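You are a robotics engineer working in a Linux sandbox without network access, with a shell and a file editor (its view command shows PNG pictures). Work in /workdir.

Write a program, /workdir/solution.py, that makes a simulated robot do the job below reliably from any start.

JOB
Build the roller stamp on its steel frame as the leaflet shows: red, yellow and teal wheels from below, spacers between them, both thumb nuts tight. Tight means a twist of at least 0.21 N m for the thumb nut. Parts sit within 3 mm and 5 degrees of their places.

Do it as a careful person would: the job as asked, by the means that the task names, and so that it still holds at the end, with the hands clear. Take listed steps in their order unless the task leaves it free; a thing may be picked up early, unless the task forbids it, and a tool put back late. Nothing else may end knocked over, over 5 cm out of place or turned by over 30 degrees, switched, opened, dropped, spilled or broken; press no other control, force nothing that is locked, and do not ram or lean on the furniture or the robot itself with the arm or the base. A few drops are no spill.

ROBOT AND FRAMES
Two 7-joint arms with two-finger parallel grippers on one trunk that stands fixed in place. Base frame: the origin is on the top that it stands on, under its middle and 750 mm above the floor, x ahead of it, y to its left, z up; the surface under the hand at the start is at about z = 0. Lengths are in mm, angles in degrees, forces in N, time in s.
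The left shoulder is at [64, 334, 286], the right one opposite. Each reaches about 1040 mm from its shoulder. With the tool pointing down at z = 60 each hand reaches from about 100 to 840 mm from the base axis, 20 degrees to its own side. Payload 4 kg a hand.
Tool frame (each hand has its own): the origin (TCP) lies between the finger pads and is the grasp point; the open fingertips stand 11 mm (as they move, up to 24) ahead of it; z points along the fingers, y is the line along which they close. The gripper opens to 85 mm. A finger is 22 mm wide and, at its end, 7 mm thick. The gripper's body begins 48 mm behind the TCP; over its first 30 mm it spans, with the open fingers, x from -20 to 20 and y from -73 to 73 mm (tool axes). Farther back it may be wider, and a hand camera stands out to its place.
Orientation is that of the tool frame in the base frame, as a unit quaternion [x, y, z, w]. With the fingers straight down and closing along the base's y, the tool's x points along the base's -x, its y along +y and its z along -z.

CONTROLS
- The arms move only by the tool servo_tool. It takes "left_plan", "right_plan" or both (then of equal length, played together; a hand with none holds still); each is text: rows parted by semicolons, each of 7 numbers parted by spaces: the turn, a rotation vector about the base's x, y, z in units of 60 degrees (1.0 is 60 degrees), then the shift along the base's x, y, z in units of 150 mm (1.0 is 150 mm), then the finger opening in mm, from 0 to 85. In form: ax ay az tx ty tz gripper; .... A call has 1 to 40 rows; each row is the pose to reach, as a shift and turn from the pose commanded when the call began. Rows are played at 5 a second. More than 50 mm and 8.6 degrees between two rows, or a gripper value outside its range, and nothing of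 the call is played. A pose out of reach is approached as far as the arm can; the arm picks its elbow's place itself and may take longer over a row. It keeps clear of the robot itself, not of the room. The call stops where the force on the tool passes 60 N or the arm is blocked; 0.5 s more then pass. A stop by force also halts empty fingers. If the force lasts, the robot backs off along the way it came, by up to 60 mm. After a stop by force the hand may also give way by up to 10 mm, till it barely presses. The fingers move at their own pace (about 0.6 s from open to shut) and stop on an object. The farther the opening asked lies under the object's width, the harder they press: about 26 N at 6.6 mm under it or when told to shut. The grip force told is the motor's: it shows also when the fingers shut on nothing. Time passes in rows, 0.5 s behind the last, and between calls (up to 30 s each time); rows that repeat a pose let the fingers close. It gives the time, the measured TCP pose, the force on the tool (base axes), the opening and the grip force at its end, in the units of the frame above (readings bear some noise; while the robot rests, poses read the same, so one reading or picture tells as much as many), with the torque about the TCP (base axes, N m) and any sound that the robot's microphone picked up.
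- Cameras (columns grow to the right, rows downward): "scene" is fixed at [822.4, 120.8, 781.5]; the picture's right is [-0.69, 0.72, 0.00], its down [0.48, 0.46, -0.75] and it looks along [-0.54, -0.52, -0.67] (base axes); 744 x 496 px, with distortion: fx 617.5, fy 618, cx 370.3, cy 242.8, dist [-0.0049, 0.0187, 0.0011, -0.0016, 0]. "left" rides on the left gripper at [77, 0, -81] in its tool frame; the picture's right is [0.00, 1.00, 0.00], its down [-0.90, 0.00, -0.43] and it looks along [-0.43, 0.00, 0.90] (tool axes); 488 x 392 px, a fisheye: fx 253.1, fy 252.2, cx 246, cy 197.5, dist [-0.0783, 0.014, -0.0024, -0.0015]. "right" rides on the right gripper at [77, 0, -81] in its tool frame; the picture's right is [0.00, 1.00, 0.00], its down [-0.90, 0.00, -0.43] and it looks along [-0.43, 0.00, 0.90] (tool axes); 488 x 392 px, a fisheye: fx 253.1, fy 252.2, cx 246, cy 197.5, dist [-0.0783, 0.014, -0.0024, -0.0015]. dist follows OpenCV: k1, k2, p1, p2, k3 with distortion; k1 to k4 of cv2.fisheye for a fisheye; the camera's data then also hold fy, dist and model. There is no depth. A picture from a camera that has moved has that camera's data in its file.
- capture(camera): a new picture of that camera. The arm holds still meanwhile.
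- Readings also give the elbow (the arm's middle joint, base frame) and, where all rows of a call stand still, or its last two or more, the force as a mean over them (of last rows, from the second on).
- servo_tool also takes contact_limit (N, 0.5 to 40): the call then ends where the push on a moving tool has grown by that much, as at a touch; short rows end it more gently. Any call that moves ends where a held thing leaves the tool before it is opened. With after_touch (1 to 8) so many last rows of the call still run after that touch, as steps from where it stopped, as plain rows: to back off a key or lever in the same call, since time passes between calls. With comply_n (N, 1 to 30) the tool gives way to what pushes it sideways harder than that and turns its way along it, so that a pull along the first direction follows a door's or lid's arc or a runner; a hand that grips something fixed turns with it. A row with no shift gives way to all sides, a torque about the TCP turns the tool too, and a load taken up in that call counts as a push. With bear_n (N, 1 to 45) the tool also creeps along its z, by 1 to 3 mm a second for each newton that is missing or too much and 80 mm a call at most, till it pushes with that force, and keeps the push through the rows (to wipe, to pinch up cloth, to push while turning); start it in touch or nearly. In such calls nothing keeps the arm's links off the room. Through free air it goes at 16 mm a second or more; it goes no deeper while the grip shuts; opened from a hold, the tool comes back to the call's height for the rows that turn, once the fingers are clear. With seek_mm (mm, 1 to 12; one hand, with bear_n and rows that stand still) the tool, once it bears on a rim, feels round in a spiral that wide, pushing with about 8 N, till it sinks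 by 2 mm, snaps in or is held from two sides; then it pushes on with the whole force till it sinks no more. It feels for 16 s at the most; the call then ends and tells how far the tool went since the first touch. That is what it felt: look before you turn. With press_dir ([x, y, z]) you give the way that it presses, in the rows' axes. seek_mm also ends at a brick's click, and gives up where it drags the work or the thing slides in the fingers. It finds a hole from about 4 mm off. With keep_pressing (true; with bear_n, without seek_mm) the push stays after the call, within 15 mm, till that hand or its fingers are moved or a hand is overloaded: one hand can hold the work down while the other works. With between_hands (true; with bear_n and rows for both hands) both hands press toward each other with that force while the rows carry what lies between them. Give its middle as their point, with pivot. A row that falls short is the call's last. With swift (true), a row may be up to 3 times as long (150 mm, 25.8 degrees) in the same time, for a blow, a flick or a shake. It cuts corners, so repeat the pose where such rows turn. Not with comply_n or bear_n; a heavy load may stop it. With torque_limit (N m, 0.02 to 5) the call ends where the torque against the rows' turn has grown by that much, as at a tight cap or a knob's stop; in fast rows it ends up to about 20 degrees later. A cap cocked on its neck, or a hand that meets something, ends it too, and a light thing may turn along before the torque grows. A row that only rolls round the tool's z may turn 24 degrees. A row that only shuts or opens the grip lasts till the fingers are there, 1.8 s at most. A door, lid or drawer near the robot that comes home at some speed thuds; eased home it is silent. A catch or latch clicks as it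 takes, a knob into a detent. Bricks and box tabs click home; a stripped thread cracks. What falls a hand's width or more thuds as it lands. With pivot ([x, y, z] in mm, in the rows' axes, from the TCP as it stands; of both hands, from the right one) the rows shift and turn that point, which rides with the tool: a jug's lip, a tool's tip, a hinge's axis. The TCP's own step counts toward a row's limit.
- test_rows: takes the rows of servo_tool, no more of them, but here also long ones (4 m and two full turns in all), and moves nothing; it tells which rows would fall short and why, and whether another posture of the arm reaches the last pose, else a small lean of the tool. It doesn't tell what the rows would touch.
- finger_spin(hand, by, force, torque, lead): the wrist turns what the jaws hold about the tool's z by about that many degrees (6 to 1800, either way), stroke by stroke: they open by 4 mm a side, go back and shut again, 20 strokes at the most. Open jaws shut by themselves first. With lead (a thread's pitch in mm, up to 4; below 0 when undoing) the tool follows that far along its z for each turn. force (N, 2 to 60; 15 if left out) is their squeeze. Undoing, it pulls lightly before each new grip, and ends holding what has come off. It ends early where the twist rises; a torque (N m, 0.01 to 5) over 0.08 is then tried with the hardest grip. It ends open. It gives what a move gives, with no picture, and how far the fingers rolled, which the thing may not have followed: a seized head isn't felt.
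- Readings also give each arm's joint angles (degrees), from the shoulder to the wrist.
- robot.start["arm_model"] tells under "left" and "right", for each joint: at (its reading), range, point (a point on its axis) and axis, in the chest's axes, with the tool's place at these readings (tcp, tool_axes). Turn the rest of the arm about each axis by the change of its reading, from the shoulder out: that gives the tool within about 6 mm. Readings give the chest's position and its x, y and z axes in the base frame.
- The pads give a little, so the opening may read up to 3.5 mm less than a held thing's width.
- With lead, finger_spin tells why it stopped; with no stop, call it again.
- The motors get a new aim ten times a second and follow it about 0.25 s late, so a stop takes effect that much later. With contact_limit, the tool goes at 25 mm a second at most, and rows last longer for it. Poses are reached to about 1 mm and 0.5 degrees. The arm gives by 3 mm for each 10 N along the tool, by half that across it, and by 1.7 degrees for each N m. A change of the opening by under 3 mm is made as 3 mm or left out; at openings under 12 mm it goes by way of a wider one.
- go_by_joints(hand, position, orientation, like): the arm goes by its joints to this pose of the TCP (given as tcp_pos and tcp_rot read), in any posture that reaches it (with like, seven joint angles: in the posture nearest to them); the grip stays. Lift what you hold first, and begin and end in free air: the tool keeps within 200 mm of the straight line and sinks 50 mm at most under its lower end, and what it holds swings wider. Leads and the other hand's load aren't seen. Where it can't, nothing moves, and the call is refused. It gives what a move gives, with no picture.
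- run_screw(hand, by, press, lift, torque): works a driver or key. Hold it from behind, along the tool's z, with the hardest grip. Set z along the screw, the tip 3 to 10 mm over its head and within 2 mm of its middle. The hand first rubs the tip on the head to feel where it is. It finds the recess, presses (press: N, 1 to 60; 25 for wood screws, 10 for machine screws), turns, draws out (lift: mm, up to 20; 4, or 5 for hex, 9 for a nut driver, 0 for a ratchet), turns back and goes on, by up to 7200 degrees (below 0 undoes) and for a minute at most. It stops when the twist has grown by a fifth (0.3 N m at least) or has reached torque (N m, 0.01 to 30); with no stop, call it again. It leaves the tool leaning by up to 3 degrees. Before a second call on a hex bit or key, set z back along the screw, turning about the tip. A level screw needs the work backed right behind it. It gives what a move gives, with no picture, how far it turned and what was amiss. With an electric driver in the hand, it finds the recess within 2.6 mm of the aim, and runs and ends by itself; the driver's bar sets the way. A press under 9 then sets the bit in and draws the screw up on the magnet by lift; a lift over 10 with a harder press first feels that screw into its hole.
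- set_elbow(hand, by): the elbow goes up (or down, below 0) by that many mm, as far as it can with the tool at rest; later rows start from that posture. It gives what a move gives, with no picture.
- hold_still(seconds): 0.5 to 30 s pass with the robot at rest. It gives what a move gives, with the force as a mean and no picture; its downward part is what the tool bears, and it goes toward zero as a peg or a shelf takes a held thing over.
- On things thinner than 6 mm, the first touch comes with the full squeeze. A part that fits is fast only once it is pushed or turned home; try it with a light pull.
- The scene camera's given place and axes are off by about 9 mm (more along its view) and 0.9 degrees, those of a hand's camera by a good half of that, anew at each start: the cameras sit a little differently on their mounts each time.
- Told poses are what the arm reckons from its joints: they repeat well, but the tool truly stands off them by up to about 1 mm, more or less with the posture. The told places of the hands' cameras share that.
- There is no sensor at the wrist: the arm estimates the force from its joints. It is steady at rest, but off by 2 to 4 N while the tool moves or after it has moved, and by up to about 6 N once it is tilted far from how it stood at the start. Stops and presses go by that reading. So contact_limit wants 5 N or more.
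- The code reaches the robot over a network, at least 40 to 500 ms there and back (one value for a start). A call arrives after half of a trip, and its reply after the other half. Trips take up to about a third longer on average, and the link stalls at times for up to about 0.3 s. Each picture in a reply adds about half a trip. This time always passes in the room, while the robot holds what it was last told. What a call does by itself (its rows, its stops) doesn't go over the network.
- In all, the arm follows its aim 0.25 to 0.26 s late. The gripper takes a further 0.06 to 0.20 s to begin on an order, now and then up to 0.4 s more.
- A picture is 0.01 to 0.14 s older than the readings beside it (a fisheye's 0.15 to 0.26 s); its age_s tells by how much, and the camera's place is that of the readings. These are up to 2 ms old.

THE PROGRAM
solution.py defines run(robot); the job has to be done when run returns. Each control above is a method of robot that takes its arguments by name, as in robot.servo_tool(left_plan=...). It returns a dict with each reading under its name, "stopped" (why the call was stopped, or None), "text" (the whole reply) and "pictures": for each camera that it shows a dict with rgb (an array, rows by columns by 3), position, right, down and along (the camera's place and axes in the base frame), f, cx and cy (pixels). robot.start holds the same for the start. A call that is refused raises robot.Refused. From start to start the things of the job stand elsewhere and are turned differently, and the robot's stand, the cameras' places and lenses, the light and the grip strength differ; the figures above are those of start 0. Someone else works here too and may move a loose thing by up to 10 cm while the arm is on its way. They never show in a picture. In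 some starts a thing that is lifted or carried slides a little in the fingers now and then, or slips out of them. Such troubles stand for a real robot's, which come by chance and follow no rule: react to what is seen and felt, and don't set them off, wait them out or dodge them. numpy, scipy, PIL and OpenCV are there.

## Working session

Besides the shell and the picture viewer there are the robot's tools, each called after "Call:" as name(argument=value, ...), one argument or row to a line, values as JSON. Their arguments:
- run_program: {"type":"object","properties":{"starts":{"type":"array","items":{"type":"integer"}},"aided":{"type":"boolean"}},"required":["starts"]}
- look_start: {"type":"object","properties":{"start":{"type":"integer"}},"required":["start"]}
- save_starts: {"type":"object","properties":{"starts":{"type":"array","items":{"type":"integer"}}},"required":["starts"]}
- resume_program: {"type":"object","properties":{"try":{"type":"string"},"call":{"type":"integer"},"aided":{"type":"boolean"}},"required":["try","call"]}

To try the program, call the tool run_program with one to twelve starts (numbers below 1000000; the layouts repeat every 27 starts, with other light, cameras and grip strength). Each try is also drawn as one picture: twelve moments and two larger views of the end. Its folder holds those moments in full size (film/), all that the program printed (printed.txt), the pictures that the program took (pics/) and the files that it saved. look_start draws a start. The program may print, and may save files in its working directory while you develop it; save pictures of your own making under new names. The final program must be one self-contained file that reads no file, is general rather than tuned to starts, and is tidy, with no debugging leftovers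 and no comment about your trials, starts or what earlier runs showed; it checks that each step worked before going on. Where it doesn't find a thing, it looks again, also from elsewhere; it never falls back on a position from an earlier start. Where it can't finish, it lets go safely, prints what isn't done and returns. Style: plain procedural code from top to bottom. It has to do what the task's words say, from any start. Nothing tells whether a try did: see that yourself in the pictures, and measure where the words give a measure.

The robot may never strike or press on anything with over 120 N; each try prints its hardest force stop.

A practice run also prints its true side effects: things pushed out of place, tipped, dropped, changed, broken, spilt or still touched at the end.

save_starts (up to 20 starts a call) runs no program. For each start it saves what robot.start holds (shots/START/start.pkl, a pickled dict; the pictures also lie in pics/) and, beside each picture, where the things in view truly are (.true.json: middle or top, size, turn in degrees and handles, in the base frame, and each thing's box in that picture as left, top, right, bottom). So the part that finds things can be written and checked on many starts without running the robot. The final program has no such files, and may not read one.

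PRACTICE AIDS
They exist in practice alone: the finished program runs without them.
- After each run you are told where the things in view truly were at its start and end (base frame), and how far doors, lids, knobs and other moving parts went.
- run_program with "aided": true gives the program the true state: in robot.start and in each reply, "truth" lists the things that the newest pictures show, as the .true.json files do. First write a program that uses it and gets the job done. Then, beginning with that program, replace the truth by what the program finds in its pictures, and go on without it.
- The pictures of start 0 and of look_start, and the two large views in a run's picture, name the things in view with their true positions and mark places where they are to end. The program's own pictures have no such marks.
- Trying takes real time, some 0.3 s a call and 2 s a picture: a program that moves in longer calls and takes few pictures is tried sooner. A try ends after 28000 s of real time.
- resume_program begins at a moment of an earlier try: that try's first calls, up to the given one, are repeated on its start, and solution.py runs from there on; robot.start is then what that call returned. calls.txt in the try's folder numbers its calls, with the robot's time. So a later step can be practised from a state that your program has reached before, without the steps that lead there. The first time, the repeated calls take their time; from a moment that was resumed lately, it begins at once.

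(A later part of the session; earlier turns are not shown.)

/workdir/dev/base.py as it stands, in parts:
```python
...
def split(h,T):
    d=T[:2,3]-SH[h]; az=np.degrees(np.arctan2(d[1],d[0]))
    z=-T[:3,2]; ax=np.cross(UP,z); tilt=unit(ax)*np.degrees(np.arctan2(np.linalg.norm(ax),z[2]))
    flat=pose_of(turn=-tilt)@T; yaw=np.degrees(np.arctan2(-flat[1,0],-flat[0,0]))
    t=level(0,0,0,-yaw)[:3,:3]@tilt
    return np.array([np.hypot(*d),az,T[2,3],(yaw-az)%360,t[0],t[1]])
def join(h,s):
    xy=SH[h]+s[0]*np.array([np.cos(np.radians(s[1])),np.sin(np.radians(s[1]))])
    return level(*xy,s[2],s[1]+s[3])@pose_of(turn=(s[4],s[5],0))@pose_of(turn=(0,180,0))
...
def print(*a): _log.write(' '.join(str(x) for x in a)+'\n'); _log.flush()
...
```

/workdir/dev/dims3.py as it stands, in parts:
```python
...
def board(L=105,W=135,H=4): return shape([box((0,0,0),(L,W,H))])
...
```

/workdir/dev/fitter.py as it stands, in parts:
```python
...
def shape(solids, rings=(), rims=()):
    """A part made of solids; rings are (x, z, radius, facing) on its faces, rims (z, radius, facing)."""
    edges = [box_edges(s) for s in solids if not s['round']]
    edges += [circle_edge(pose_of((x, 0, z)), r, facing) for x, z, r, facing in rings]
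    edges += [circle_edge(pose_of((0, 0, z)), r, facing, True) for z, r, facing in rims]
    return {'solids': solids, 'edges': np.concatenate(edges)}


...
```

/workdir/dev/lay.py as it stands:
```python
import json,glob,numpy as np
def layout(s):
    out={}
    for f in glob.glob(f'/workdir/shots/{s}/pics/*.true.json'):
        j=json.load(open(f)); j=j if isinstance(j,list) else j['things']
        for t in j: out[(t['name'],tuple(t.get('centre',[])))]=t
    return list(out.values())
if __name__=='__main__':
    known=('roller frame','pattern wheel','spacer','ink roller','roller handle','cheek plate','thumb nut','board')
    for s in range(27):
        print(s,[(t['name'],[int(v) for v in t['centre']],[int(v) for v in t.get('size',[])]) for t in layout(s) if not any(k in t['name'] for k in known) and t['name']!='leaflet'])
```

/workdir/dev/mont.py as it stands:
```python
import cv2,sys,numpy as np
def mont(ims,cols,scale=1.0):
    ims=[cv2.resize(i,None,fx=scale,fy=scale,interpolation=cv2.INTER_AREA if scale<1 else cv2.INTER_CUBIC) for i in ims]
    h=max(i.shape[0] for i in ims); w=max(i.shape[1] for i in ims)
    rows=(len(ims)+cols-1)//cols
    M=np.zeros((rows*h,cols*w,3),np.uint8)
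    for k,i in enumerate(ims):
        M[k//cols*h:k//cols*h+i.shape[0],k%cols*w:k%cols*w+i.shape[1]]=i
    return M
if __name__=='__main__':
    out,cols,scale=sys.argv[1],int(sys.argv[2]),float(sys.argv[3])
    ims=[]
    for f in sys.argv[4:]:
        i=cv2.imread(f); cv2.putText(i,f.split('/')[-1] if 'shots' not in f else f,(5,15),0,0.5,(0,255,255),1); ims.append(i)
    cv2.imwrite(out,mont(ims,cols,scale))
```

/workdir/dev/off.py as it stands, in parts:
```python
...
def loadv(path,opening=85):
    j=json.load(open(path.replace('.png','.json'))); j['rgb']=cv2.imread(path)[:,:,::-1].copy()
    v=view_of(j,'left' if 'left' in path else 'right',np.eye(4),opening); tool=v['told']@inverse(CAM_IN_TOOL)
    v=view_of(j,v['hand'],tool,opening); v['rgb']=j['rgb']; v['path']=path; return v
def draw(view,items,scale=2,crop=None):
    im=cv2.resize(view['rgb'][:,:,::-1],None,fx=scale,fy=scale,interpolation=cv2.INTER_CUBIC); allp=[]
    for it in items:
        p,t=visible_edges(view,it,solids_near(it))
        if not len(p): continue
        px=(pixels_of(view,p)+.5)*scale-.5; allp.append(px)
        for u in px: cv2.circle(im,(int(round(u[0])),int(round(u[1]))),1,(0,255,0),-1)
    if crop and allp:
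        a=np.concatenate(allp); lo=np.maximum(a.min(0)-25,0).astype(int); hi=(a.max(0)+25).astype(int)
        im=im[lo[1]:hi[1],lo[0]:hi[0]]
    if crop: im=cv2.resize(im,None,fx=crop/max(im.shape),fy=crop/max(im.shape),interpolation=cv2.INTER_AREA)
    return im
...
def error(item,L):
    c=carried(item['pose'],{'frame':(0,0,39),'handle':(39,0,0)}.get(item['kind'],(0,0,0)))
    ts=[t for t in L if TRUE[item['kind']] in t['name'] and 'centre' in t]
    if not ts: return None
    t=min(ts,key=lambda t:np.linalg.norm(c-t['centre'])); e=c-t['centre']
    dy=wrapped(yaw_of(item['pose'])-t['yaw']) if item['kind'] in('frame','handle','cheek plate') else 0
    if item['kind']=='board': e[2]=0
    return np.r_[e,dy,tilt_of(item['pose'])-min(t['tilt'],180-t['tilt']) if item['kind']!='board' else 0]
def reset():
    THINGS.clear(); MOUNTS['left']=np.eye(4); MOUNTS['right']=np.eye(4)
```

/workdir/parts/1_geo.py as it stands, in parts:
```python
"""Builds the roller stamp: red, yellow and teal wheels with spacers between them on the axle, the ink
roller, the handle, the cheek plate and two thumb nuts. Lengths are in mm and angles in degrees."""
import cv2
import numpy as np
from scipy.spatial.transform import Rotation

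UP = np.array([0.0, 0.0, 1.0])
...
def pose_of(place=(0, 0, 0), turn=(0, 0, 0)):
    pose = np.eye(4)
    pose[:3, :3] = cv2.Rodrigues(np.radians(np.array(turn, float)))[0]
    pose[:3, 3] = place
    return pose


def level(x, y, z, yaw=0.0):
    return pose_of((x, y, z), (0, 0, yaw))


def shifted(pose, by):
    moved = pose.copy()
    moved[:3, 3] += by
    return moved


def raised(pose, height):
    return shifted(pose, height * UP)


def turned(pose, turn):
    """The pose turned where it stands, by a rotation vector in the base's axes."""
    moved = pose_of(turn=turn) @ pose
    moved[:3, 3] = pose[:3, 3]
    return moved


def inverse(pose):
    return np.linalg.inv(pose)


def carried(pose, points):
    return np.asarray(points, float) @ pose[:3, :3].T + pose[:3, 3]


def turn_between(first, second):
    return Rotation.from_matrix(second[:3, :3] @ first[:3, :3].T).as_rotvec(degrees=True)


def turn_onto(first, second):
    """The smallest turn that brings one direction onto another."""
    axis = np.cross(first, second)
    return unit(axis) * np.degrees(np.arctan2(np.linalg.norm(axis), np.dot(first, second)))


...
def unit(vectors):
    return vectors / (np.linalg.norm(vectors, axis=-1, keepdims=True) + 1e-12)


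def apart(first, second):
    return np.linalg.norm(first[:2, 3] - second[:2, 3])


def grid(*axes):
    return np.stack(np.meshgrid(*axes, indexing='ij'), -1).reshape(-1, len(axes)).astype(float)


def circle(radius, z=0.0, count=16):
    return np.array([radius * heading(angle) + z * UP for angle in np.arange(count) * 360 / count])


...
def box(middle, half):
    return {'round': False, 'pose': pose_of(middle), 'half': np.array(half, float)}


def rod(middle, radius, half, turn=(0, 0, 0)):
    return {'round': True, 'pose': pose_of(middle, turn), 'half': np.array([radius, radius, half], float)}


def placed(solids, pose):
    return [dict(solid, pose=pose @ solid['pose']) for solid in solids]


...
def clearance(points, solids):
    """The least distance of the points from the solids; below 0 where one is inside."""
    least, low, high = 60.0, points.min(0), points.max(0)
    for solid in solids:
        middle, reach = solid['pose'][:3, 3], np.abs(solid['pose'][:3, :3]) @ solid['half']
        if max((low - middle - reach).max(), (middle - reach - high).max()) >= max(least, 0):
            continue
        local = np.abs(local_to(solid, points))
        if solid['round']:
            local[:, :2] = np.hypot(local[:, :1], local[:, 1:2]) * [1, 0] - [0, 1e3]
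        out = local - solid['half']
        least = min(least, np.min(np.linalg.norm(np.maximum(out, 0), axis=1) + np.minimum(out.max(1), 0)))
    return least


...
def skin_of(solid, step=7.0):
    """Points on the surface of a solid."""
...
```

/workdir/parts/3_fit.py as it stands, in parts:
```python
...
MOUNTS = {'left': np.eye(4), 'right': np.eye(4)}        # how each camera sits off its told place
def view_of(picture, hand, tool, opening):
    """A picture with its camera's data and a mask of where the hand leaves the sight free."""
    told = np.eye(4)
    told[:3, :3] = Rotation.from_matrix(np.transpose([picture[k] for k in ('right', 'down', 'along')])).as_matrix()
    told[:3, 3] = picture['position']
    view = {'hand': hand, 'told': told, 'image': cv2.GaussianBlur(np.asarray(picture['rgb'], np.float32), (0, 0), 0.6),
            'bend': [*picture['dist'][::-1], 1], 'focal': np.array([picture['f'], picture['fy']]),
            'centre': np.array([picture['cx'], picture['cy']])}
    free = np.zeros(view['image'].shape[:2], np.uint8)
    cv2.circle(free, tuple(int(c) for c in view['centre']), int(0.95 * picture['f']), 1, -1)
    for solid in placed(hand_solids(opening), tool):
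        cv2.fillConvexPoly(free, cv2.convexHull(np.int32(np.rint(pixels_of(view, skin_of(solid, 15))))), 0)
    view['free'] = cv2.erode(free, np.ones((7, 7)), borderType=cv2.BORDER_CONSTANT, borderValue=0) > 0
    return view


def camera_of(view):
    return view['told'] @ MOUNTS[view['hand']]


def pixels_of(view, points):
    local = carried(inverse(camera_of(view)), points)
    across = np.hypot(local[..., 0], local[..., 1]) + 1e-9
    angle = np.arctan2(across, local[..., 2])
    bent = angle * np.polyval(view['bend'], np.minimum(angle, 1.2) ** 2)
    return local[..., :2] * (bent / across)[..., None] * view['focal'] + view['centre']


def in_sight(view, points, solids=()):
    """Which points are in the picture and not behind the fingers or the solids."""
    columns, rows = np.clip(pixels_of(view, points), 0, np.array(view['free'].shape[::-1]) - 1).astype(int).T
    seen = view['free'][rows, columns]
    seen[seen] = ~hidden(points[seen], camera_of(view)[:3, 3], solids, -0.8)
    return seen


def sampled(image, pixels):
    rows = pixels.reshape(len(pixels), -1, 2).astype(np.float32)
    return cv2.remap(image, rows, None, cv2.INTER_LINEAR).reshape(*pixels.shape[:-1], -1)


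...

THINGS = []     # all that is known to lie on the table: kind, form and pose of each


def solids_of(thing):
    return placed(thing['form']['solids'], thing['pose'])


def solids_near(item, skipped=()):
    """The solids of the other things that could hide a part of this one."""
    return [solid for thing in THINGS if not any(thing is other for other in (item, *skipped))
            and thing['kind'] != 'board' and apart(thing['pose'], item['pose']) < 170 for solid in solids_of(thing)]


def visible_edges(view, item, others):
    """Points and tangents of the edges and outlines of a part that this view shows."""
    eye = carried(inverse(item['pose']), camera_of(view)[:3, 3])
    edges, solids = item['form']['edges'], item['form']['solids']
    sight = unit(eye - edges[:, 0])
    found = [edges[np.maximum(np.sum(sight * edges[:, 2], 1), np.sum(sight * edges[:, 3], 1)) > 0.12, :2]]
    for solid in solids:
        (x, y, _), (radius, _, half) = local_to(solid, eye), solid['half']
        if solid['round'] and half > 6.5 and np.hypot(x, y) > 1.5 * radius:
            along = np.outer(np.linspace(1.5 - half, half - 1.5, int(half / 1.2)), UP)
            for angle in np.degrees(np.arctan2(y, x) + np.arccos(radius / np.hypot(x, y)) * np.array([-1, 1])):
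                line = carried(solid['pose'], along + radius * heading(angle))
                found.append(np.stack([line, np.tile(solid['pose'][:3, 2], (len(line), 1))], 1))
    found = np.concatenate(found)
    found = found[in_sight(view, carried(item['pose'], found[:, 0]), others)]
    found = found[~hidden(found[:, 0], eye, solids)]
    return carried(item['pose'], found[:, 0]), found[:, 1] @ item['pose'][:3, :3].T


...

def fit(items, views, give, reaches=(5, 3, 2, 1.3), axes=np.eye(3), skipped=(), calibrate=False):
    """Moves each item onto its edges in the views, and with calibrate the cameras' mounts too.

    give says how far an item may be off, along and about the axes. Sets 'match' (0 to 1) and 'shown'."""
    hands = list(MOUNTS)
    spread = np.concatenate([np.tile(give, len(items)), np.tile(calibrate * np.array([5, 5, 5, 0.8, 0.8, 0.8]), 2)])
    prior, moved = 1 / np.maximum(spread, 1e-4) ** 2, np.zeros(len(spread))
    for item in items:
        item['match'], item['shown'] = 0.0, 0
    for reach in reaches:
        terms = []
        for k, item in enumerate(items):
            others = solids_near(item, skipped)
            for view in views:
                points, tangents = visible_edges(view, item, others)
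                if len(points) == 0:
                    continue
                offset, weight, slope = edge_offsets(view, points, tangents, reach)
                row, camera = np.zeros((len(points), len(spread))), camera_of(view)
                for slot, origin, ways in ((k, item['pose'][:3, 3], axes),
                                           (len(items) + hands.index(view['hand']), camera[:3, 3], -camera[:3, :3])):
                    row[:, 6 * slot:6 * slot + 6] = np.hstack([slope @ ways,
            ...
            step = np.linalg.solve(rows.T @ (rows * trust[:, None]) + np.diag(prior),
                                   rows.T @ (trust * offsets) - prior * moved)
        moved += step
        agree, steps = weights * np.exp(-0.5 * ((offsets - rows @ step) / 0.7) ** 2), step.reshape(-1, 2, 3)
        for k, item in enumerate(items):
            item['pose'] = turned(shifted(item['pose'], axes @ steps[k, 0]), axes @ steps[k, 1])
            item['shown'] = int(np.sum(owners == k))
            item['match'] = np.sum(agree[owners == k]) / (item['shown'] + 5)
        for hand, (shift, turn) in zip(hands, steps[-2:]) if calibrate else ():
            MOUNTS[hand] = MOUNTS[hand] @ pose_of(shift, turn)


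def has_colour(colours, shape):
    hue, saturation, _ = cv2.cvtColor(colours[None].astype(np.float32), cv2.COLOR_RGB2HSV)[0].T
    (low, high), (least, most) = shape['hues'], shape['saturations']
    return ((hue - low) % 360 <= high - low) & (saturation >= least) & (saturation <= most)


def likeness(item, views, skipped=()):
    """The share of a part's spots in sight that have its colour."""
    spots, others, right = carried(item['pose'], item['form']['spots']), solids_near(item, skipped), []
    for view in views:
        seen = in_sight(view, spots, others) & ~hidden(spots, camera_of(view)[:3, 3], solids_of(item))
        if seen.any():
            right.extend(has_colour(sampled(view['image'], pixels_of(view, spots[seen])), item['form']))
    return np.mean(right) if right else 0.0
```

```bash
cd /workdir; mkdir -p dev/old && cp -r parts dev/old/parts_a
python3 - <<'E'
import re
p='parts/1_geo.py'; s=open(p).read()
s=s.replace('''import cv2
import numpy as np
from scipy.spatial''','''from collections import Counter
from functools import lru_cache

import cv2
import numpy as np
from scipy.ndimage import binary_fill_holes
from scipy.spatial''')
s=s.replace('''def turn_onto(first''','''def offset_of(first, second):
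    """How far two poses are apart, and by how much they are turned against each other."""
    return np.linalg.norm(second[:3, 3] - first[:3, 3]), np.linalg.norm(turn_between(first, second))


def turn_onto(first''')
s=s.replace('''    least, low, high = 60.0, points.min(0), points.max(0)
''','''    least, low, high = 60.0, points.min(0, initial=1e4), points.max(0, initial=-1e4)
''')
open(p,'w').write(s)
E
cat > parts/2_shapes.py <<'E'
# ---------------------------------------------------------------- the parts of the kit

AXLE, PIN, DOWEL, STUD = -54.0, -13.5, 26.0, 58.0     # places of the posts along the frame
POST_TOPS = {AXLE: 78.0, PIN: 66.0, DOWEL: 27.5, STUD: 78.0}
BOARD_TOP, RAIL_TOP = 8.0, 17.0
ON_ITS_SIDE = (90, 0, 0)
GREYS = (-80, 280)

# The leaflet's steps: the part, its middle along and above the frame, and the top of the post that it meets first.
STEPS = [('red wheel', AXLE, 11, 78), ('spacer', AXLE, 21.5, 78), ('yellow wheel', AXLE, 32, 78),
         ('spacer', AXLE, 42.5, 78), ('teal wheel', AXLE, 53, 78), ('ink roller', PIN, 31.5, 66),
         ('handle', (DOWEL + STUD) / 2, 32.25, 78), ('cheek plate', 0, 62.5, 78),
         ('thumb nut', STUD, 80, 78), ('thumb nut', AXLE, 80, 78)]
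NUT_HOME = 72.5     # the middle of a nut that is screwed down
KIT = ['red wheel', 'yellow wheel', 'teal wheel', 'blue wheel', 'ink roller', 'cheek plate', 'frame', 'handle',
       'thumb nut', 'thumb nut', 'spacer', 'spacer']


def circle_edge(x, z, radius, facing, rim=False):
    """Rows of point, tangent and the normals of the two faces that meet there."""
    out = circle(1, count=int(max(20, 2.6 * radius)))
    face = np.tile(facing * UP, (len(out), 1))
    return np.stack([out * radius + (x, 0, z), np.cross(UP, out), face, out if rim else face], 1)


def box_edges(solid):
    edges, half, axes = [], solid['half'], np.eye(3)
    for k in np.flatnonzero(half >= 5):
        i, j = (k + 1) % 3, (k + 2) % 3
        for a, b, s in grid((-1, 1), (-1, 1), np.linspace(2 - half[k], half[k] - 2, int(min(half[k] / 1.5, 45)))):
            point = solid['pose'][:3, 3] + s * axes[k] + a * half[i] * axes[i] + b * half[j] * axes[j]
            edges.append([point, axes[k], a * axes[i], b * axes[j]])
    return np.array(edges)


def outline(half=None, circles=()):
    """A face's outline from above: complex points and the squares of their tangents."""
    points, tangents = [], []
    for x, radius in circles:
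        out = np.exp(2j * np.pi * np.linspace(0, 1, int(8 * max(radius, 8)), endpoint=False))
        points.append(x + radius * out)
        tangents.append(-out ** 2)
    for along, across, way in ((*half, 1), (*half[::-1], 1j)) if half else ():
        points.append(way * (grid(np.arange(-along, along, 0.8), (-across, across)) @ [1, 1j]))
        tangents.append(np.full(len(points[-1]), way ** 2))
    return np.concatenate(points), np.concatenate(tangents)


def rest(middle, face, lines, turns=(0,), turn=(0, 0, 0)):
    """A way to lie: heights of the origin and of the outlined face, and the yaws with the same outline."""
    return {'pose': pose_of((0, 0, middle), turn), 'face': face, 'outline': lines, 'turns': turns}


def form(solids, circles=(), spots=None, hues=GREYS, saturations=(0, 1), rests=(), twins=(np.eye(4),)):
    """Solids and edges of a part, spots on it with their range of colour, and the turns that leave it the same."""
    return {'solids': solids, 'spots': spots, 'hues': hues, 'saturations': saturations, 'rests': rests,
            'edges': np.concatenate([box_edges(s) for s in solids if not s['round']] + list(circles)),
            'skin': np.concatenate([skin_of(solid) for solid in solids]), 'twins': twins, 'round': len(twins) > 2}


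def ring_form(radius, half, marks, coloured, hues, saturations):
    circles = [circle_edge(0, s * half, r, s, r == radius) for r in (*marks, radius) for s in (1, -1)]
    spots = [circle(coloured, s * half) for s in (1, -1)]
    rests = [rest(half, 2 * half, outline(circles=[(0, r) for r in (*marks, radius)]))]
    if half > radius:
        spots += [circle(radius, s * half / 2) for s in (1, -1)]
        rests.append(rest(radius, radius, outline((radius, half)), turn=ON_ITS_SIDE))
    twins = [pose_of(turn=(flip, 0, 0)) @ level(0, 0, 0, yaw) for flip in (0, 180) for yaw in range(0, 360, 15)]
    return form([rod((0, 0, 0), radius, half)], circles, np.concatenate(spots), hues, saturations, rests, twins)


def frame_form():
    posts = [rod((x, 0, (top + 4) / 2), 3.85, (top - 6) / 2) for x, top in POST_TOPS.items()]
    circles = [circle_edge(x, z, r, 1) for x, top in POST_TOPS.items() for z, r in ((5, 3.9), (top, 2.9))]
    return form([box((0, 0, 2.5), (71.6, 23.5, 2.5))] + posts, circles, grid(np.linspace(-64, 64, 9), (-15, 15), (5,)),
                GREYS, (0, 0.22), [rest(0, 5, outline((71.6, 23.5)), (0, 180))])


def handle_form():
    grip = [rod((x, 0, 0), radius, half, (0, 90, 0))
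            for x, radius, half in ((39, 8.4, 7), (52, 10.6, 6), (78, 12.7, 20), (103, 10.5, 6))]
    circles = [circle_edge(x, s * 27.25, 4.75, s) for x in (-16, 16) for s in (1, -1)]
    spots = [grid((-26, 0, 26), (-8, 8), (-27.25, 27.25)), grid((-20, 0, 20), (-14, 14), (-14, 14))]
    spots += [circle(12.7, x, 8)[:, ::-1] for x in (64, 74, 84, 94)]
    return form([box((0, 0, 0), (32, 14, 27.25))] + grip, circles, np.concatenate(spots), (12, 48), (0.17, 0.8),
                [rest(27.25, 54.5, outline((32, 14), [(-16, 4.75), (16, 4.75)]), (0, 180)),
                 rest(14, 28, outline((32, 27.25)), (0, 180), ON_ITS_SIDE)], [np.eye(4), pose_of(turn=(180, 0, 0))])


def plate_form():
    circles = [circle_edge(x, s * 3, 4.85, s) for x in (AXLE, PIN, STUD) for s in (1, -1)]
    return form([box((0, 0, 0), (72, 24, 3))], circles, grid((-66, -34, 4, 22, 40), (-12, 0, 12), (-3, 3)),
                GREYS, (0, 0.26), [rest(3, 6, outline((72, 24)), (0, 180))])


FORMS = {
    'frame': frame_form(),
    'red wheel': ring_form(26, 6, (4.2, 24.7), 8, (-18, 14), (0.25, 1)),
    'yellow wheel': ring_form(26, 6, (4.2, 24.7), 8, (37, 62), (0.3, 1)),
    'teal wheel': ring_form(26, 6, (4.2, 24.7), 8, (155, 200), (0.2, 1)),
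    'blue wheel': ring_form(26, 6, (4.2, 24.7), 8, (208, 240), (0.22, 1)),
    'spacer': ring_form(12, 4.5, (4.1,), 8, GREYS, (0, 0.24)),
    'ink roller': ring_form(14, 26.5, (4.2, 8.5), 11.3, (230, 280), (0.25, 1)),
    'handle': handle_form(),
    'cheek plate': plate_form(),
    'thumb nut': ring_form(14.7, 7, (3.9,), 9.5, (33, 70), (0.2, 1)),
    'board': form([box((0, 0, 0), (105, 135, 4))], hues=(15, 45), saturations=(0.18, 0.6)),
    'rails': form([box((x, 0, -7.5), (5, 38, 4.5)) for x in (-45, 45)]),
}


def joined(base, part, pose):
    """The form of a base with a part added at this pose."""
    edges = part['edges'] @ pose[:3, :3].T
    edges[:, 0] += pose[:3, 3]
    whole = dict(base, solids=base['solids'] + placed(part['solids'], pose),
                 edges=np.concatenate([base['edges'], edges]),
                 skin=np.concatenate([base['skin'], carried(pose, part['skin'])]))
    if part is FORMS['cheek plate']:
        whole['spots'] = np.concatenate([base['spots'], carried(pose, part['spots'])])
        whole['rests'] = [dict(base['rests'][0], face=pose[2, 3] + 3)]
    return whole


# ---------------------------------------------------------------- the robot and its table

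SHOULDERS = {'left': np.array([60.0, 330.0, 286.0]), 'right': np.array([60.0, -330.0, 286.0])}
UPPER_ARM, FOREARM, WRIST = 420.8, 314.3, 309.4
COLUMNS = [rod((60, y, 170), 47, 170) for y in (330, -330)] + [rod((0, 0, 30), 56, 30), rod((0, 0, 400), 45, 400)]
BENCH = np.array([[20.0, -860.0], [425.0, 90.0]])       # the part of the table that both hands can look over


def finger_reach(opening):
    """How far the fingertips stand ahead of the TCP."""
    return np.sqrt(57.15 ** 2 - (opening / 2 - 6.2) ** 2) - 33.15


def gripper_solids(opening):
    tip, side = finger_reach(opening), opening / 2
    solids = [box((0, 0, -70), (21, 34, 22))]
    for s in (-1, 1):
        solids += [box((0, s * (side + 4), tip - 19), (11, 4, 19)), box((0, s * (side + 9), tip - 24), (9, 5, 12)),
                   box((0, s * (side + 13), tip - 36), (14, 7, 10)),
                   box((0, s * (side + 16), tip - 48), (19.5, 15, 9)),
                   box((0, s * (side / 4 + 38), -66), (19.5, 21, 26))]
    return solids


@lru_cache(None)
def hand_skin(opening):
    """Points all over the gripper, its camera and the wrist, in the tool's axes."""
    behind = [box((62, 0, -93), (36, 22, 22)), rod((0, 0, -125), 43, 35), rod((0, 0, -240), 48, 80)]
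    return np.concatenate([skin_of(solid) for solid in gripper_solids(opening)] + [skin_of(s, 12) for s in behind])


E
python3 - <<'E'
p='/workdir/parts/3_fit.py'; s=open(p).read()
s=s.replace("hand_solids(opening)","gripper_solids(opening)")
s=s.replace("""THINGS = []     # all that is known to lie on the table: kind, form and pose of each


def solids_of(thing):
    return placed(thing['form']['solids'], thing['pose'])


def solids_near(item, skipped=()):
    \"\"\"The solids of the other things that could hide a part of this one.\"\"\"
    return [solid for thing in THINGS if not any(thing is other for other in (item, *skipped))
            and thing['kind'] != 'board' and apart(thing['pose'], item['pose']) < 170 for solid in solids_of(thing)]
""","""THINGS = []     # all that is known to lie on the table: kind and pose of each
BOARDS = []     # the wooden boards under them
BUILT = []      # the kinds that are on the frame and count as a part of it


def form_of(thing):
    return FORMS[thing['kind']]


def solids_of(*things):
    return [solid for thing in things for solid in placed(form_of(thing)['solids'], thing['pose'])]


def skin_at(thing, pose=None):
    return carried(thing['pose'] if pose is None else pose, form_of(thing)['skin'])


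def all_but(*skipped):
    return [thing for thing in THINGS if not any(thing is other for other in skipped)]


def neighbours(item, skipped=()):
    \"\"\"The other things that are near enough to hide or touch this one.\"\"\"
    return [thing for thing in all_but(item, *skipped) if apart(thing['pose'], item['pose']) < 190]
""")
s=s.replace("item['form']['edges'], item['form']['solids']","form_of(item)['edges'], form_of(item)['solids']")
s=s.replace("others = solids_near(item, skipped)\n","others = solids_of(*neighbours(item, skipped))\n")
s=s.replace("spots, others, right = carried(item['pose'], item['form']['spots']), solids_near(item, skipped), []","spots, others, right = carried(item['pose'], form_of(item)['spots']), solids_of(*neighbours(item, skipped)), []")
s=s.replace("item['form']))","form_of(item)))")
open(p,'w').write(s.rstrip()+'\n\n\n')
E
cat > parts/4_find.py <<'E'
# ---------------------------------------------------------------- finding parts

FLAT = (9, 9, 0, 0, 0, 9)           # how far a part may be off when it rests flat,
LOOSE = (9, 9, 5, 8, 8, 9)          # when it may lean on something,
UPRIGHT = (2, 2, 5, 0, 0, 2)        # and when it is somewhere along its post
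SURE = 0.4                          # the quality from which a part counts as seen


def edge_field(views, height, scale, area):
    """The edges' directions on a level plane, as squared complex tangents averaged over the views."""
    xs, ys = (np.arange(low, high, 4 * scale) + 1.5 * scale for low, high in area.T)
    points, total = grid(xs, ys, (height,)), np.zeros((3, 4 * len(xs), 4 * len(ys)), np.float32)
    for view in views:
        eye = camera_of(view)[:3, 3]
        seen = in_sight(view, points) & (unit(eye - points)[:, 2] > 0.5)
        if not seen.any():
            continue
        coarse = np.float32(np.column_stack([pixels_of(view, points), seen])).reshape(len(xs), len(ys), 3)
        fine = cv2.resize(coarse, None, fx=4, fy=4)
        soft = cv2.GaussianBlur(view['image'], (0, 0), 0.3 * scale * view['focal'][0] / (eye[2] - height))
        image, seen, ones = sampled(soft, fine[..., :2]), fine[..., 2] > 0.99, np.ones((1, 3))
        dx, dy = (cv2.Sobel(image, -1, k, 1 - k, ksize=1, scale=0.5) for k in (0, 1))
        xx, xy, yy, light = (cv2.transform(a * b, ones) for a, b in ((dx, dx), (dx, dy), (dy, dy), (image, image)))
        weight = seen / (xx + yy + (0.035 * (np.sqrt(light) + 40)) ** 2)
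        total += [weight * (yy - xx), weight * -2 * xy, seen]
    return total[:2] / (total[2] + 0.3)


def outline_peaks(way, views, floor, area, count):
    """Poses on this floor where the outline of a resting part stands out."""
    points, tangents = way['outline']
    radius = np.abs(points).max()
    scale = max(1.4, radius / 34)
    field, size = edge_field(views, floor + way['face'], scale, area), int(radius / scale) + 2
    yaws = [0] if np.abs(np.mean(points ** 4)) < 1 else np.arange(0, 180, np.degrees(1.6 * scale / radius))
    best, best_yaw = np.zeros(field.shape[1:], np.float32), np.zeros(field.shape[1:])
    for yaw in yaws:
        spin, kernel = np.exp(1j * np.radians(yaw)), np.zeros((2 * size + 1, 2 * size + 1), complex)
        cells = points * spin / scale
        np.add.at(kernel, (np.rint(cells.real).astype(int) + size, np.rint(cells.imag).astype(int) + size),
                  tangents * spin ** 2 / len(points))
        score = sum(cv2.filter2D(plane, -1, part, borderType=cv2.BORDER_CONSTANT)
                    for plane, part in zip(field, (kernel.real, kernel.imag)))
        best_yaw[score > best], best = yaw, np.maximum(best, score)
    peaks = np.argwhere((best > 0.12) & (best == cv2.dilate(best, np.ones((7, 7)))))
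    peaks = sorted(peaks, key=lambda cell: -best[tuple(cell)])[:count]
    return [level(*(area[0] + scale * cell), floor, best_yaw[tuple(cell)] + turn) @ way['pose']
            for cell in peaks for turn in way['turns']]


def covers(board, points, margin=0.0):
    """Which points lie over a board at this pose."""
    return np.all(np.abs(carried(inverse(board), points)[:, :2]) < FORMS['board']['solids'][0]['half'][:2] + margin, 1)


def calibrate(items, views, reaches):
    fit(items, views, FLAT, reaches, mounts_too=True)


def find_boards(views):
    """Finds the two boards as the board-sized patches with the most wood, and sets the cameras' mounts by them."""
    xs, ys = (np.arange(low - 40, high + 40, 4.0) for low, high in BENCH.T)
    points, around = grid(xs, ys, (BOARD_TOP,)), 4 * grid(np.arange(-44, 45), np.arange(-44, 45), (0,))
    wood, count = np.zeros((2, len(xs), len(ys)))
    for view in views:
        seen = in_sight(view, points).reshape(wood.shape)
        colours = sampled(view['image'], pixels_of(view, points).reshape(*wood.shape, 2)).reshape(-1, 3)
        wood += seen * (has_colour(colours, FORMS['board']).reshape(wood.shape) - 0.4)
        count += seen
    wood = np.where(binary_fill_holes(wood > 0), 0.6, wood / (count + 0.1))
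    mounts, boards = dict(MOUNTS), []
    for _ in range(2):
        options, trials = [], []
        for yaw in range(0, 180, 2):
            kernel = covers(level(0, 0, 0, yaw), around).reshape(89, 89)
            score = cv2.filter2D(wood, -1, kernel / kernel.sum(), borderType=cv2.BORDER_CONSTANT)
            options.append((score.max(), yaw, score.argmax()))
        crosswise = [option for option in options if 50 < abs(option[1] - max(options)[1]) < 130]
        for _, yaw, cell in (max(options), max(crosswise)):
            trials.append({'kind': 'board', 'pose': level(*points[cell, :2], BOARD_TOP / 2, yaw)})
            calibrate(trials[-1:], views, (14, 12, 9, 7, 5, 3, 2))
            MOUNTS.update(mounts)
        boards.append(max(trials, key=lambda board: board['match']))
        wood[covers(boards[-1]['pose'], points).reshape(wood.shape)] = -1
    calibrate(boards, views, (14, 12, 9, 7, 5, 5, 3, 3, 2, 2))
    BOARDS[:] = [board for board in boards if board['match'] > 0.3]


def floors_at(kind, pose=None):
    """The heights on which a part may rest, anywhere or at this pose."""
    near, inside = (pose is None or any(covers(board['pose'], pose[None, :3, 3], margin)[0] for board in BOARDS)
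                    for margin in (25, -12))
    on_board = [BOARD_TOP, RAIL_TOP] if kind == 'cheek plate' else [BOARD_TOP]
    return [0.0] * (pose is None or not inside) + on_board * bool(near)


def gap_around(item, skipped=()):
    """The distance of a part from the nearest other thing; below 0 where they overlap."""
    others = [thing for thing in neighbours(item, skipped) if (item['kind'], thing['kind']) != ('cheek plate', 'rails')]
    return min([clearance(skin_at(thing), solids_of(item)) for thing in others], default=60.0)


def laid_flat(item, skipped=()):
    """The part resting flat on a floor near its pose, or None if it can't."""
    pose = item['pose']
    for way in form_of(item)['rests']:
        up = pose[:3, :3] @ way['pose'][2, :3]
        turn = turn_onto(up * np.sign(up[2]), UP)
        rise = min((floor + way['pose'][2, 3] - pose[2, 3] for floor in floors_at(item['kind'], pose)), key=abs)
        lying = dict(item, flat=True, pose=raised(turned(pose, turn), rise))
        if np.linalg.norm(turn) < 20 and abs(rise) < 9 and gap_around(lying, (item, *skipped)) > -2.5:
            return lying
    return None


def propped(item, skipped=()):
    """Whether there is something that the part could lean on: a board's edge or another thing."""
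    return gap_around(item, skipped) < 3 or any(0 < covers(b['pose'], skin_at(item), 1).mean() < 1 for b in BOARDS)


def rate(item, views, skipped=()):
    item['quality'] = item['match'] * min(1, 0.2 + likeness(item, views, skipped)) * min(1, item['shown'] / 40)
    return item


def fitted(item, views, give, reaches, skipped=(), axes=np.eye(3)):
    """A copy of the item that is fitted to the views and rated."""
    trial, skipped = dict(item), (item, *skipped)
    fit([trial], views, give, reaches, axes, skipped)
    return rate(trial, views, skipped)


def best_of(items):
    return max(items, key=lambda item: item['quality'], default=None)


def refined(item, views, skipped=()):
    """A fitted copy of a resting part: flat, unless it has something to lean on and the views show that it does."""
    skipped = (item, *skipped)
    leaning = fitted(dict(item, flat=False), views, LOOSE if len(views) > 1 else FLAT, (5, 4, 3, 2, 1.3), skipped)
    lying = laid_flat(leaning, skipped)
    if lying is None:
        return leaning
    lying = fitted(lying, views, FLAT, (4, 2.5, 1.3), skipped)
    leans = offset_of(lying['pose'], leaning['pose'])[1] > 2.5 and propped(leaning, skipped)
    return leaning if leans and leaning['quality'] > 1.08 * lying['quality'] else lying


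def known(kind):
    return [thing for thing in THINGS if thing['kind'] == kind]


def seat_of(step):
    return known('frame')[0]['pose'] @ pose_of((step[1], 0, step[2]))


def on_post(step, views, skipped=()):
    """The most likely place of a step's part along its post."""
    trials = [fitted({'kind': step[0], 'flat': True, 'pose': raised(seat_of(step), rise)}, views, UPRIGHT, (2.5,), skipped)
              for rise in np.arange(0, step[3] - step[2] + 12, 4)]
    return best_of([fitted(trial, views, UPRIGHT, (2.5, 1.8, 1.3), skipped)
                    for trial in (trials[0], best_of(trials))])


def search(kind, views, area=BENCH, skipped=()):
    """The most likely part of this kind in the views that isn't one of the things known, or None."""
    items, taken = [], solids_of(*[thing for thing in all_but(*skipped) if thing['kind'] != 'rails'])
    for way in FORMS[kind]['rests']:
        for floor in floors_at(kind):
            for pose in outline_peaks(way, views, floor, area, 12):
                item = {'kind': kind, 'pose': pose}
                if floor in floors_at(kind, pose) and clearance(pose[:3, 3] + np.outer((0, 4), UP), taken) > 0 \
                        and likeness(item, views, skipped) > 0.35:
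                    items.append(fitted(item, views, FLAT, (2.5,), skipped))
    items = [refined(item, views, skipped) for item in sorted(items, key=lambda item: -item['quality'])[:4]]
    if len(BUILT) < len(STEPS) and kind == STEPS[len(BUILT)][0] and known('frame'):
        items.append(on_post(STEPS[len(BUILT)], views, skipped))
    return best_of(items)


def twin_near(item, like):
    """Of the poses in which the item looks the same, the one that is turned least against a given pose."""
    pose = item['pose']
    if form_of(item)['round']:
        axis = pose[:3, 2] * np.copysign(1, pose[:3, 2] @ like[:3, 2])
        return shifted(turned(like, turn_onto(like[:3, 2], axis)), pose[:3, 3] - like[:3, 3])
    return min((pose @ twin for twin in form_of(item)['twins']), key=lambda twin: offset_of(twin, like)[1])


def follow(thing, views):
    """Looks for a known thing at its place and around it, and tells whether it is there."""
    area = np.clip(thing['pose'][:2, 3] + [[-170], [170]], BENCH[0] - 30, BENCH[1] + 30)
    seen, other = refined(thing, views), search(thing['kind'], views, area, (thing,))
    if other is not None and other['quality'] > 1.1 * seen['quality']:
        seen = other
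    if seen['quality'] < SURE:
        return False
    thing.update(seen, pose=twin_near(seen, thing['pose']))
    return True


def forget(thing):
    THINGS[:] = all_but(thing)


def missing():
    return list((Counter(KIT) - Counter(BUILT + [thing['kind'] for thing in THINGS])).elements())


def well_shown(thing, views):
    """Whether one of the views has most of the thing in sight, from above."""
    skin = skin_at(thing)
    return any(in_sight(view, skin).mean() > 0.85 and unit(camera_of(view)[:3, 3] - skin.mean(0))[2] > 0.7
               for view in views)


def take_stock(views):
    """Checks the known things that the views show well, and looks for those that are missing."""
    for thing in list(THINGS):
        if thing['kind'] in KIT and well_shown(thing, views) and not follow(thing, views):
            forget(thing)
    for kind in missing():
        item = search(kind, views)
        if item is not None and item['quality'] >= SURE:
            THINGS.append(item)
    for plate in known('cheek plate'):
        if not known('rails') and plate['flat'] and abs(plate['pose'][2, 3] - RAIL_TOP - 3) < 1:
            THINGS.append({'kind': 'rails', 'pose': plate['pose']})


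E
sed -i 's/skipped=(), calibrate=False):/skipped=(), mounts_too=False):/; s/and with calibrate the cameras. mounts too/and if asked the cameras'"'"' mounts too/; s/np.tile(calibrate \* np/np.tile(mounts_too * np/; s/if calibrate else ()/if mounts_too else ()/' parts/3_fit.py
sed -i 's/solids_near(it)/solids_of(*neighbours(it))/; s/THINGS.clear();/THINGS.clear(); BOARDS.clear(); BUILT.clear(); FORMS["frame"]=frame_form();/' dev/off.py
cat > dev/t1.py <<'E'
exec(open('/workdir/dev/off.py').read())
np.set_printoptions(suppress=True,linewidth=200)
for d in sorted(glob.glob('runs/01[78]_*')):
    s=int(d.split('start')[1])
    if len(sys.argv)>1 and str(s) not in sys.argv[1:]: continue
    L=layout(s); V=[loadv(f) for f in sorted(glob.glob(d+'/pics/*.png')) if '000_' not in f]
    reset(); t0=time.time()
    find_boards(V)
    print('==',s,[round(float(b['match']),2) for b in BOARDS],round(time.time()-t0,1))
    take_stock(V)
    T=[t for t in THINGS if t.get('flat')]
    calibrate(BOARDS+T,V,(4,3,3,2,2,1.3,1.3))
    for t in T: rate(t,V)
    print('   ',round(time.time()-t0,1),missing(),[np.r_[MOUNTS[h][:3,3],turn_between(np.eye(4),MOUNTS[h])].round(1).tolist() for h in MOUNTS])
    print('    q',' '.join('%s %.2f'%(t['kind'][:3],t.get('quality',0)) for t in THINGS))
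    for t in THINGS:
        if t['kind']=='rails': continue
        e=error(t,L)
        if e is None: continue
        if np.abs(e).max()>1.6 or not t.get('flat',True): print('      ',t['kind'],t.get('flat'),e.round(1),round(t['match'],2))
E
(python3 dev/t1.py 0 8 11 12 13 14 > /tmp/a.txt 2>&1 &  python3 dev/t1.py 15 16 2 21 25 5 > /tmp/b.txt 2>&1; wait); cat /tmp/a.txt /tmp/b.txt
```

```text
== 0 [0.69, 0.67] 1.0
    18.8 [] [[-0.6, -6.2, 10.0, -0.0, -0.2, -0.2], [1.1, 5.3, -1.2, -0.0, 0.0, -0.7]]
    q red 0.66 yel 0.70 tea 0.61 blu 0.72 ink 0.80 che 0.71 fra 0.61 han 0.63 thu 0.78 thu 0.75 spa 0.80 spa 0.81 rai 0.00
       handle False [1.1 0.4 0.1 0.3 0.5] 0.63
       spacer True [ 0.4 -1.6 -0.5  0.   0. ] 0.8
== 8 [0.63, 0.71] 1.3
    14.5 [] [[3.2, -0.8, 2.8, -0.3, 0.3, 0.4], [-1.4, 1.2, 6.4, 0.4, -0.1, -0.1]]
    q red 0.67 yel 0.69 tea 0.58 blu 0.70 ink 0.76 che 0.70 fra 0.64 han 0.57 thu 0.75 thu 0.73 spa 0.81 spa 0.79 rai 0.00
== 11 [0.63, 0.6] 1.0
    15.4 [] [[-4.6, 1.9, -3.8, -0.1, -0.2, -0.0], [1.2, 0.2, 7.5, 0.3, 0.5, -0.2]]
    q red 0.63 yel 0.69 tea 0.56 blu 0.69 ink 0.78 che 0.74 fra 0.63 han 0.60 thu 0.75 thu 0.74 spa 0.76 spa 0.73 rai 0.00
       handle False [-0.5  0.1  0.4  0.1  0.1] 0.6
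== 12 [0.65, 0.62] 0.9
    15.1 [] [[0.1, -2.4, -5.8, -0.6, -0.2, -0.1], [4.8, 4.5, 5.2, -0.3, -0.4, 0.5]]
    q red 0.65 yel 0.66 tea 0.59 blu 0.66 ink 0.78 che 0.67 fra 0.58 han 0.62 thu 0.72 thu 0.70 spa 0.73 spa 0.69 rai 0.00
       red wheel True [ 0.6 -2.   0.   0.   0. ] 0.65
       yellow wheel True [ 0.3 -2.   0.   0.   0. ] 0.66
       teal wheel True [ 0.3 -1.7  0.   0.   0. ] 0.59
       frame True [-0.  -2.   0.  -0.2  0. ] 0.58
       thumb nut True [ 1.5 -1.6 -0.   0.   0. ] 0.7
       spacer True [ 0.5 -1.6 -0.5  0.   0. ] 0.73
       spacer True [ 0.5 -1.6 -0.5  0.   0. ] 0.69
== 13 [0.71, 0.62] 1.0
    17.9 [] [[2.1, 1.8, 7.1, -0.3, -0.3, 0.4], [2.1, 4.2, 1.6, 0.1, 0.6, -0.3]]
    q red 0.68 yel 0.73 tea 0.63 blu 0.74 ink 0.80 che 0.76 fra 0.67 han 0.75 thu 0.79 thu 0.72 spa 0.85 spa 0.82 rai 0.00
== 14 [0.61, 0.61] 1.4
    15.0 [] [[1.6, 0.9, 2.2, -0.3, -0.1, -0.0], [1.1, -0.4, 5.6, 0.0, 0.4, 0.2]]
    q red 0.64 yel 0.70 tea 0.58 blu 0.72 ink 0.66 che 0.70 fra 0.64 han 0.60 thu 0.79 thu 0.73 spa 0.78 spa 0.77 rai 0.00
== 15 [0.64, 0.55] 0.8
    18.1 [] [[0.1, -3.1, -7.0, -0.6, -0.5, 0.3], [2.0, 4.1, -6.9, -0.1, -0.1, -0.1]]
    q red 0.56 yel 0.69 tea 0.59 blu 0.70 ink 0.76 che 0.70 fra 0.55 han 0.61 thu 0.74 thu 0.71 spa 0.79 spa 0.76 rai 0.00
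== 16 [0.6, 0.5] 1.1
    15.0 [] [[-2.8, -4.1, -13.5, 0.0, 0.2, -0.2], [-0.9, -2.6, -2.0, -0.2, 0.4, -0.4]]
    q red 0.68 yel 0.69 tea 0.61 blu 0.72 ink 0.77 che 0.74 fra 0.63 han 0.64 thu 0.73 thu 0.67 spa 0.79 spa 0.79 rai 0.00
== 2 [0.61, 0.69] 0.8
    14.7 [] [[0.6, 3.5, -8.6, 0.2, 0.1, -0.1], [2.0, 1.5, -3.4, -0.6, -0.1, -0.4]]
    q red 0.64 yel 0.70 tea 0.59 blu 0.72 ink 0.83 che 0.70 fra 0.68 han 0.70 thu 0.76 thu 0.74 spa 0.84 spa 0.80 rai 0.00
== 21 [0.55, 0.73] 1.2
    15.0 [] [[-4.0, 1.1, -4.4, -0.2, -0.1, -0.0], [2.9, -0.8, -0.7, 0.8, -0.3, -0.7]]
    q red 0.67 yel 0.71 tea 0.62 blu 0.71 ink 0.86 che 0.74 fra 0.66 han 0.62 thu 0.79 thu 0.75 spa 0.86 spa 0.77 rai 0.00
== 25 [0.52, 0.62] 1.0
    17.8 [] [[4.3, 0.9, 2.3, -0.2, 0.3, -0.1], [-1.8, -9.2, 8.9, 0.4, 0.3, 0.2]]
    q red 0.63 yel 0.65 tea 0.54 blu 0.69 ink 0.71 che 0.71 fra 0.60 han 0.58 thu 0.74 thu 0.67 spa 0.80 spa 0.75 rai 0.00
       cheek plate True [ 2.  -1.4  0.  -0.4  0. ] 0.71
       handle True [ 0.6 -1.7  0.3 -0.9  0. ] 0.58
       thumb nut True [ 1.9 -2.2  0.   0.   0. ] 0.74
       thumb nut True [ 1.6 -1.8  0.   0.   0. ] 0.67
== 5 [0.59, 0.57] 1.3
    15.9 [] [[5.4, -1.2, 2.6, 0.8, 0.0, 0.4], [3.7, 0.3, -11.4, -0.1, -0.4, -0.4]]
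    q red 0.68 yel 0.69 tea 0.58 blu 0.72 ink 0.75 che 0.66 fra 0.59 han 0.65 thu 0.67 thu 0.66 spa 0.79 spa 0.79 rai 0.00
```

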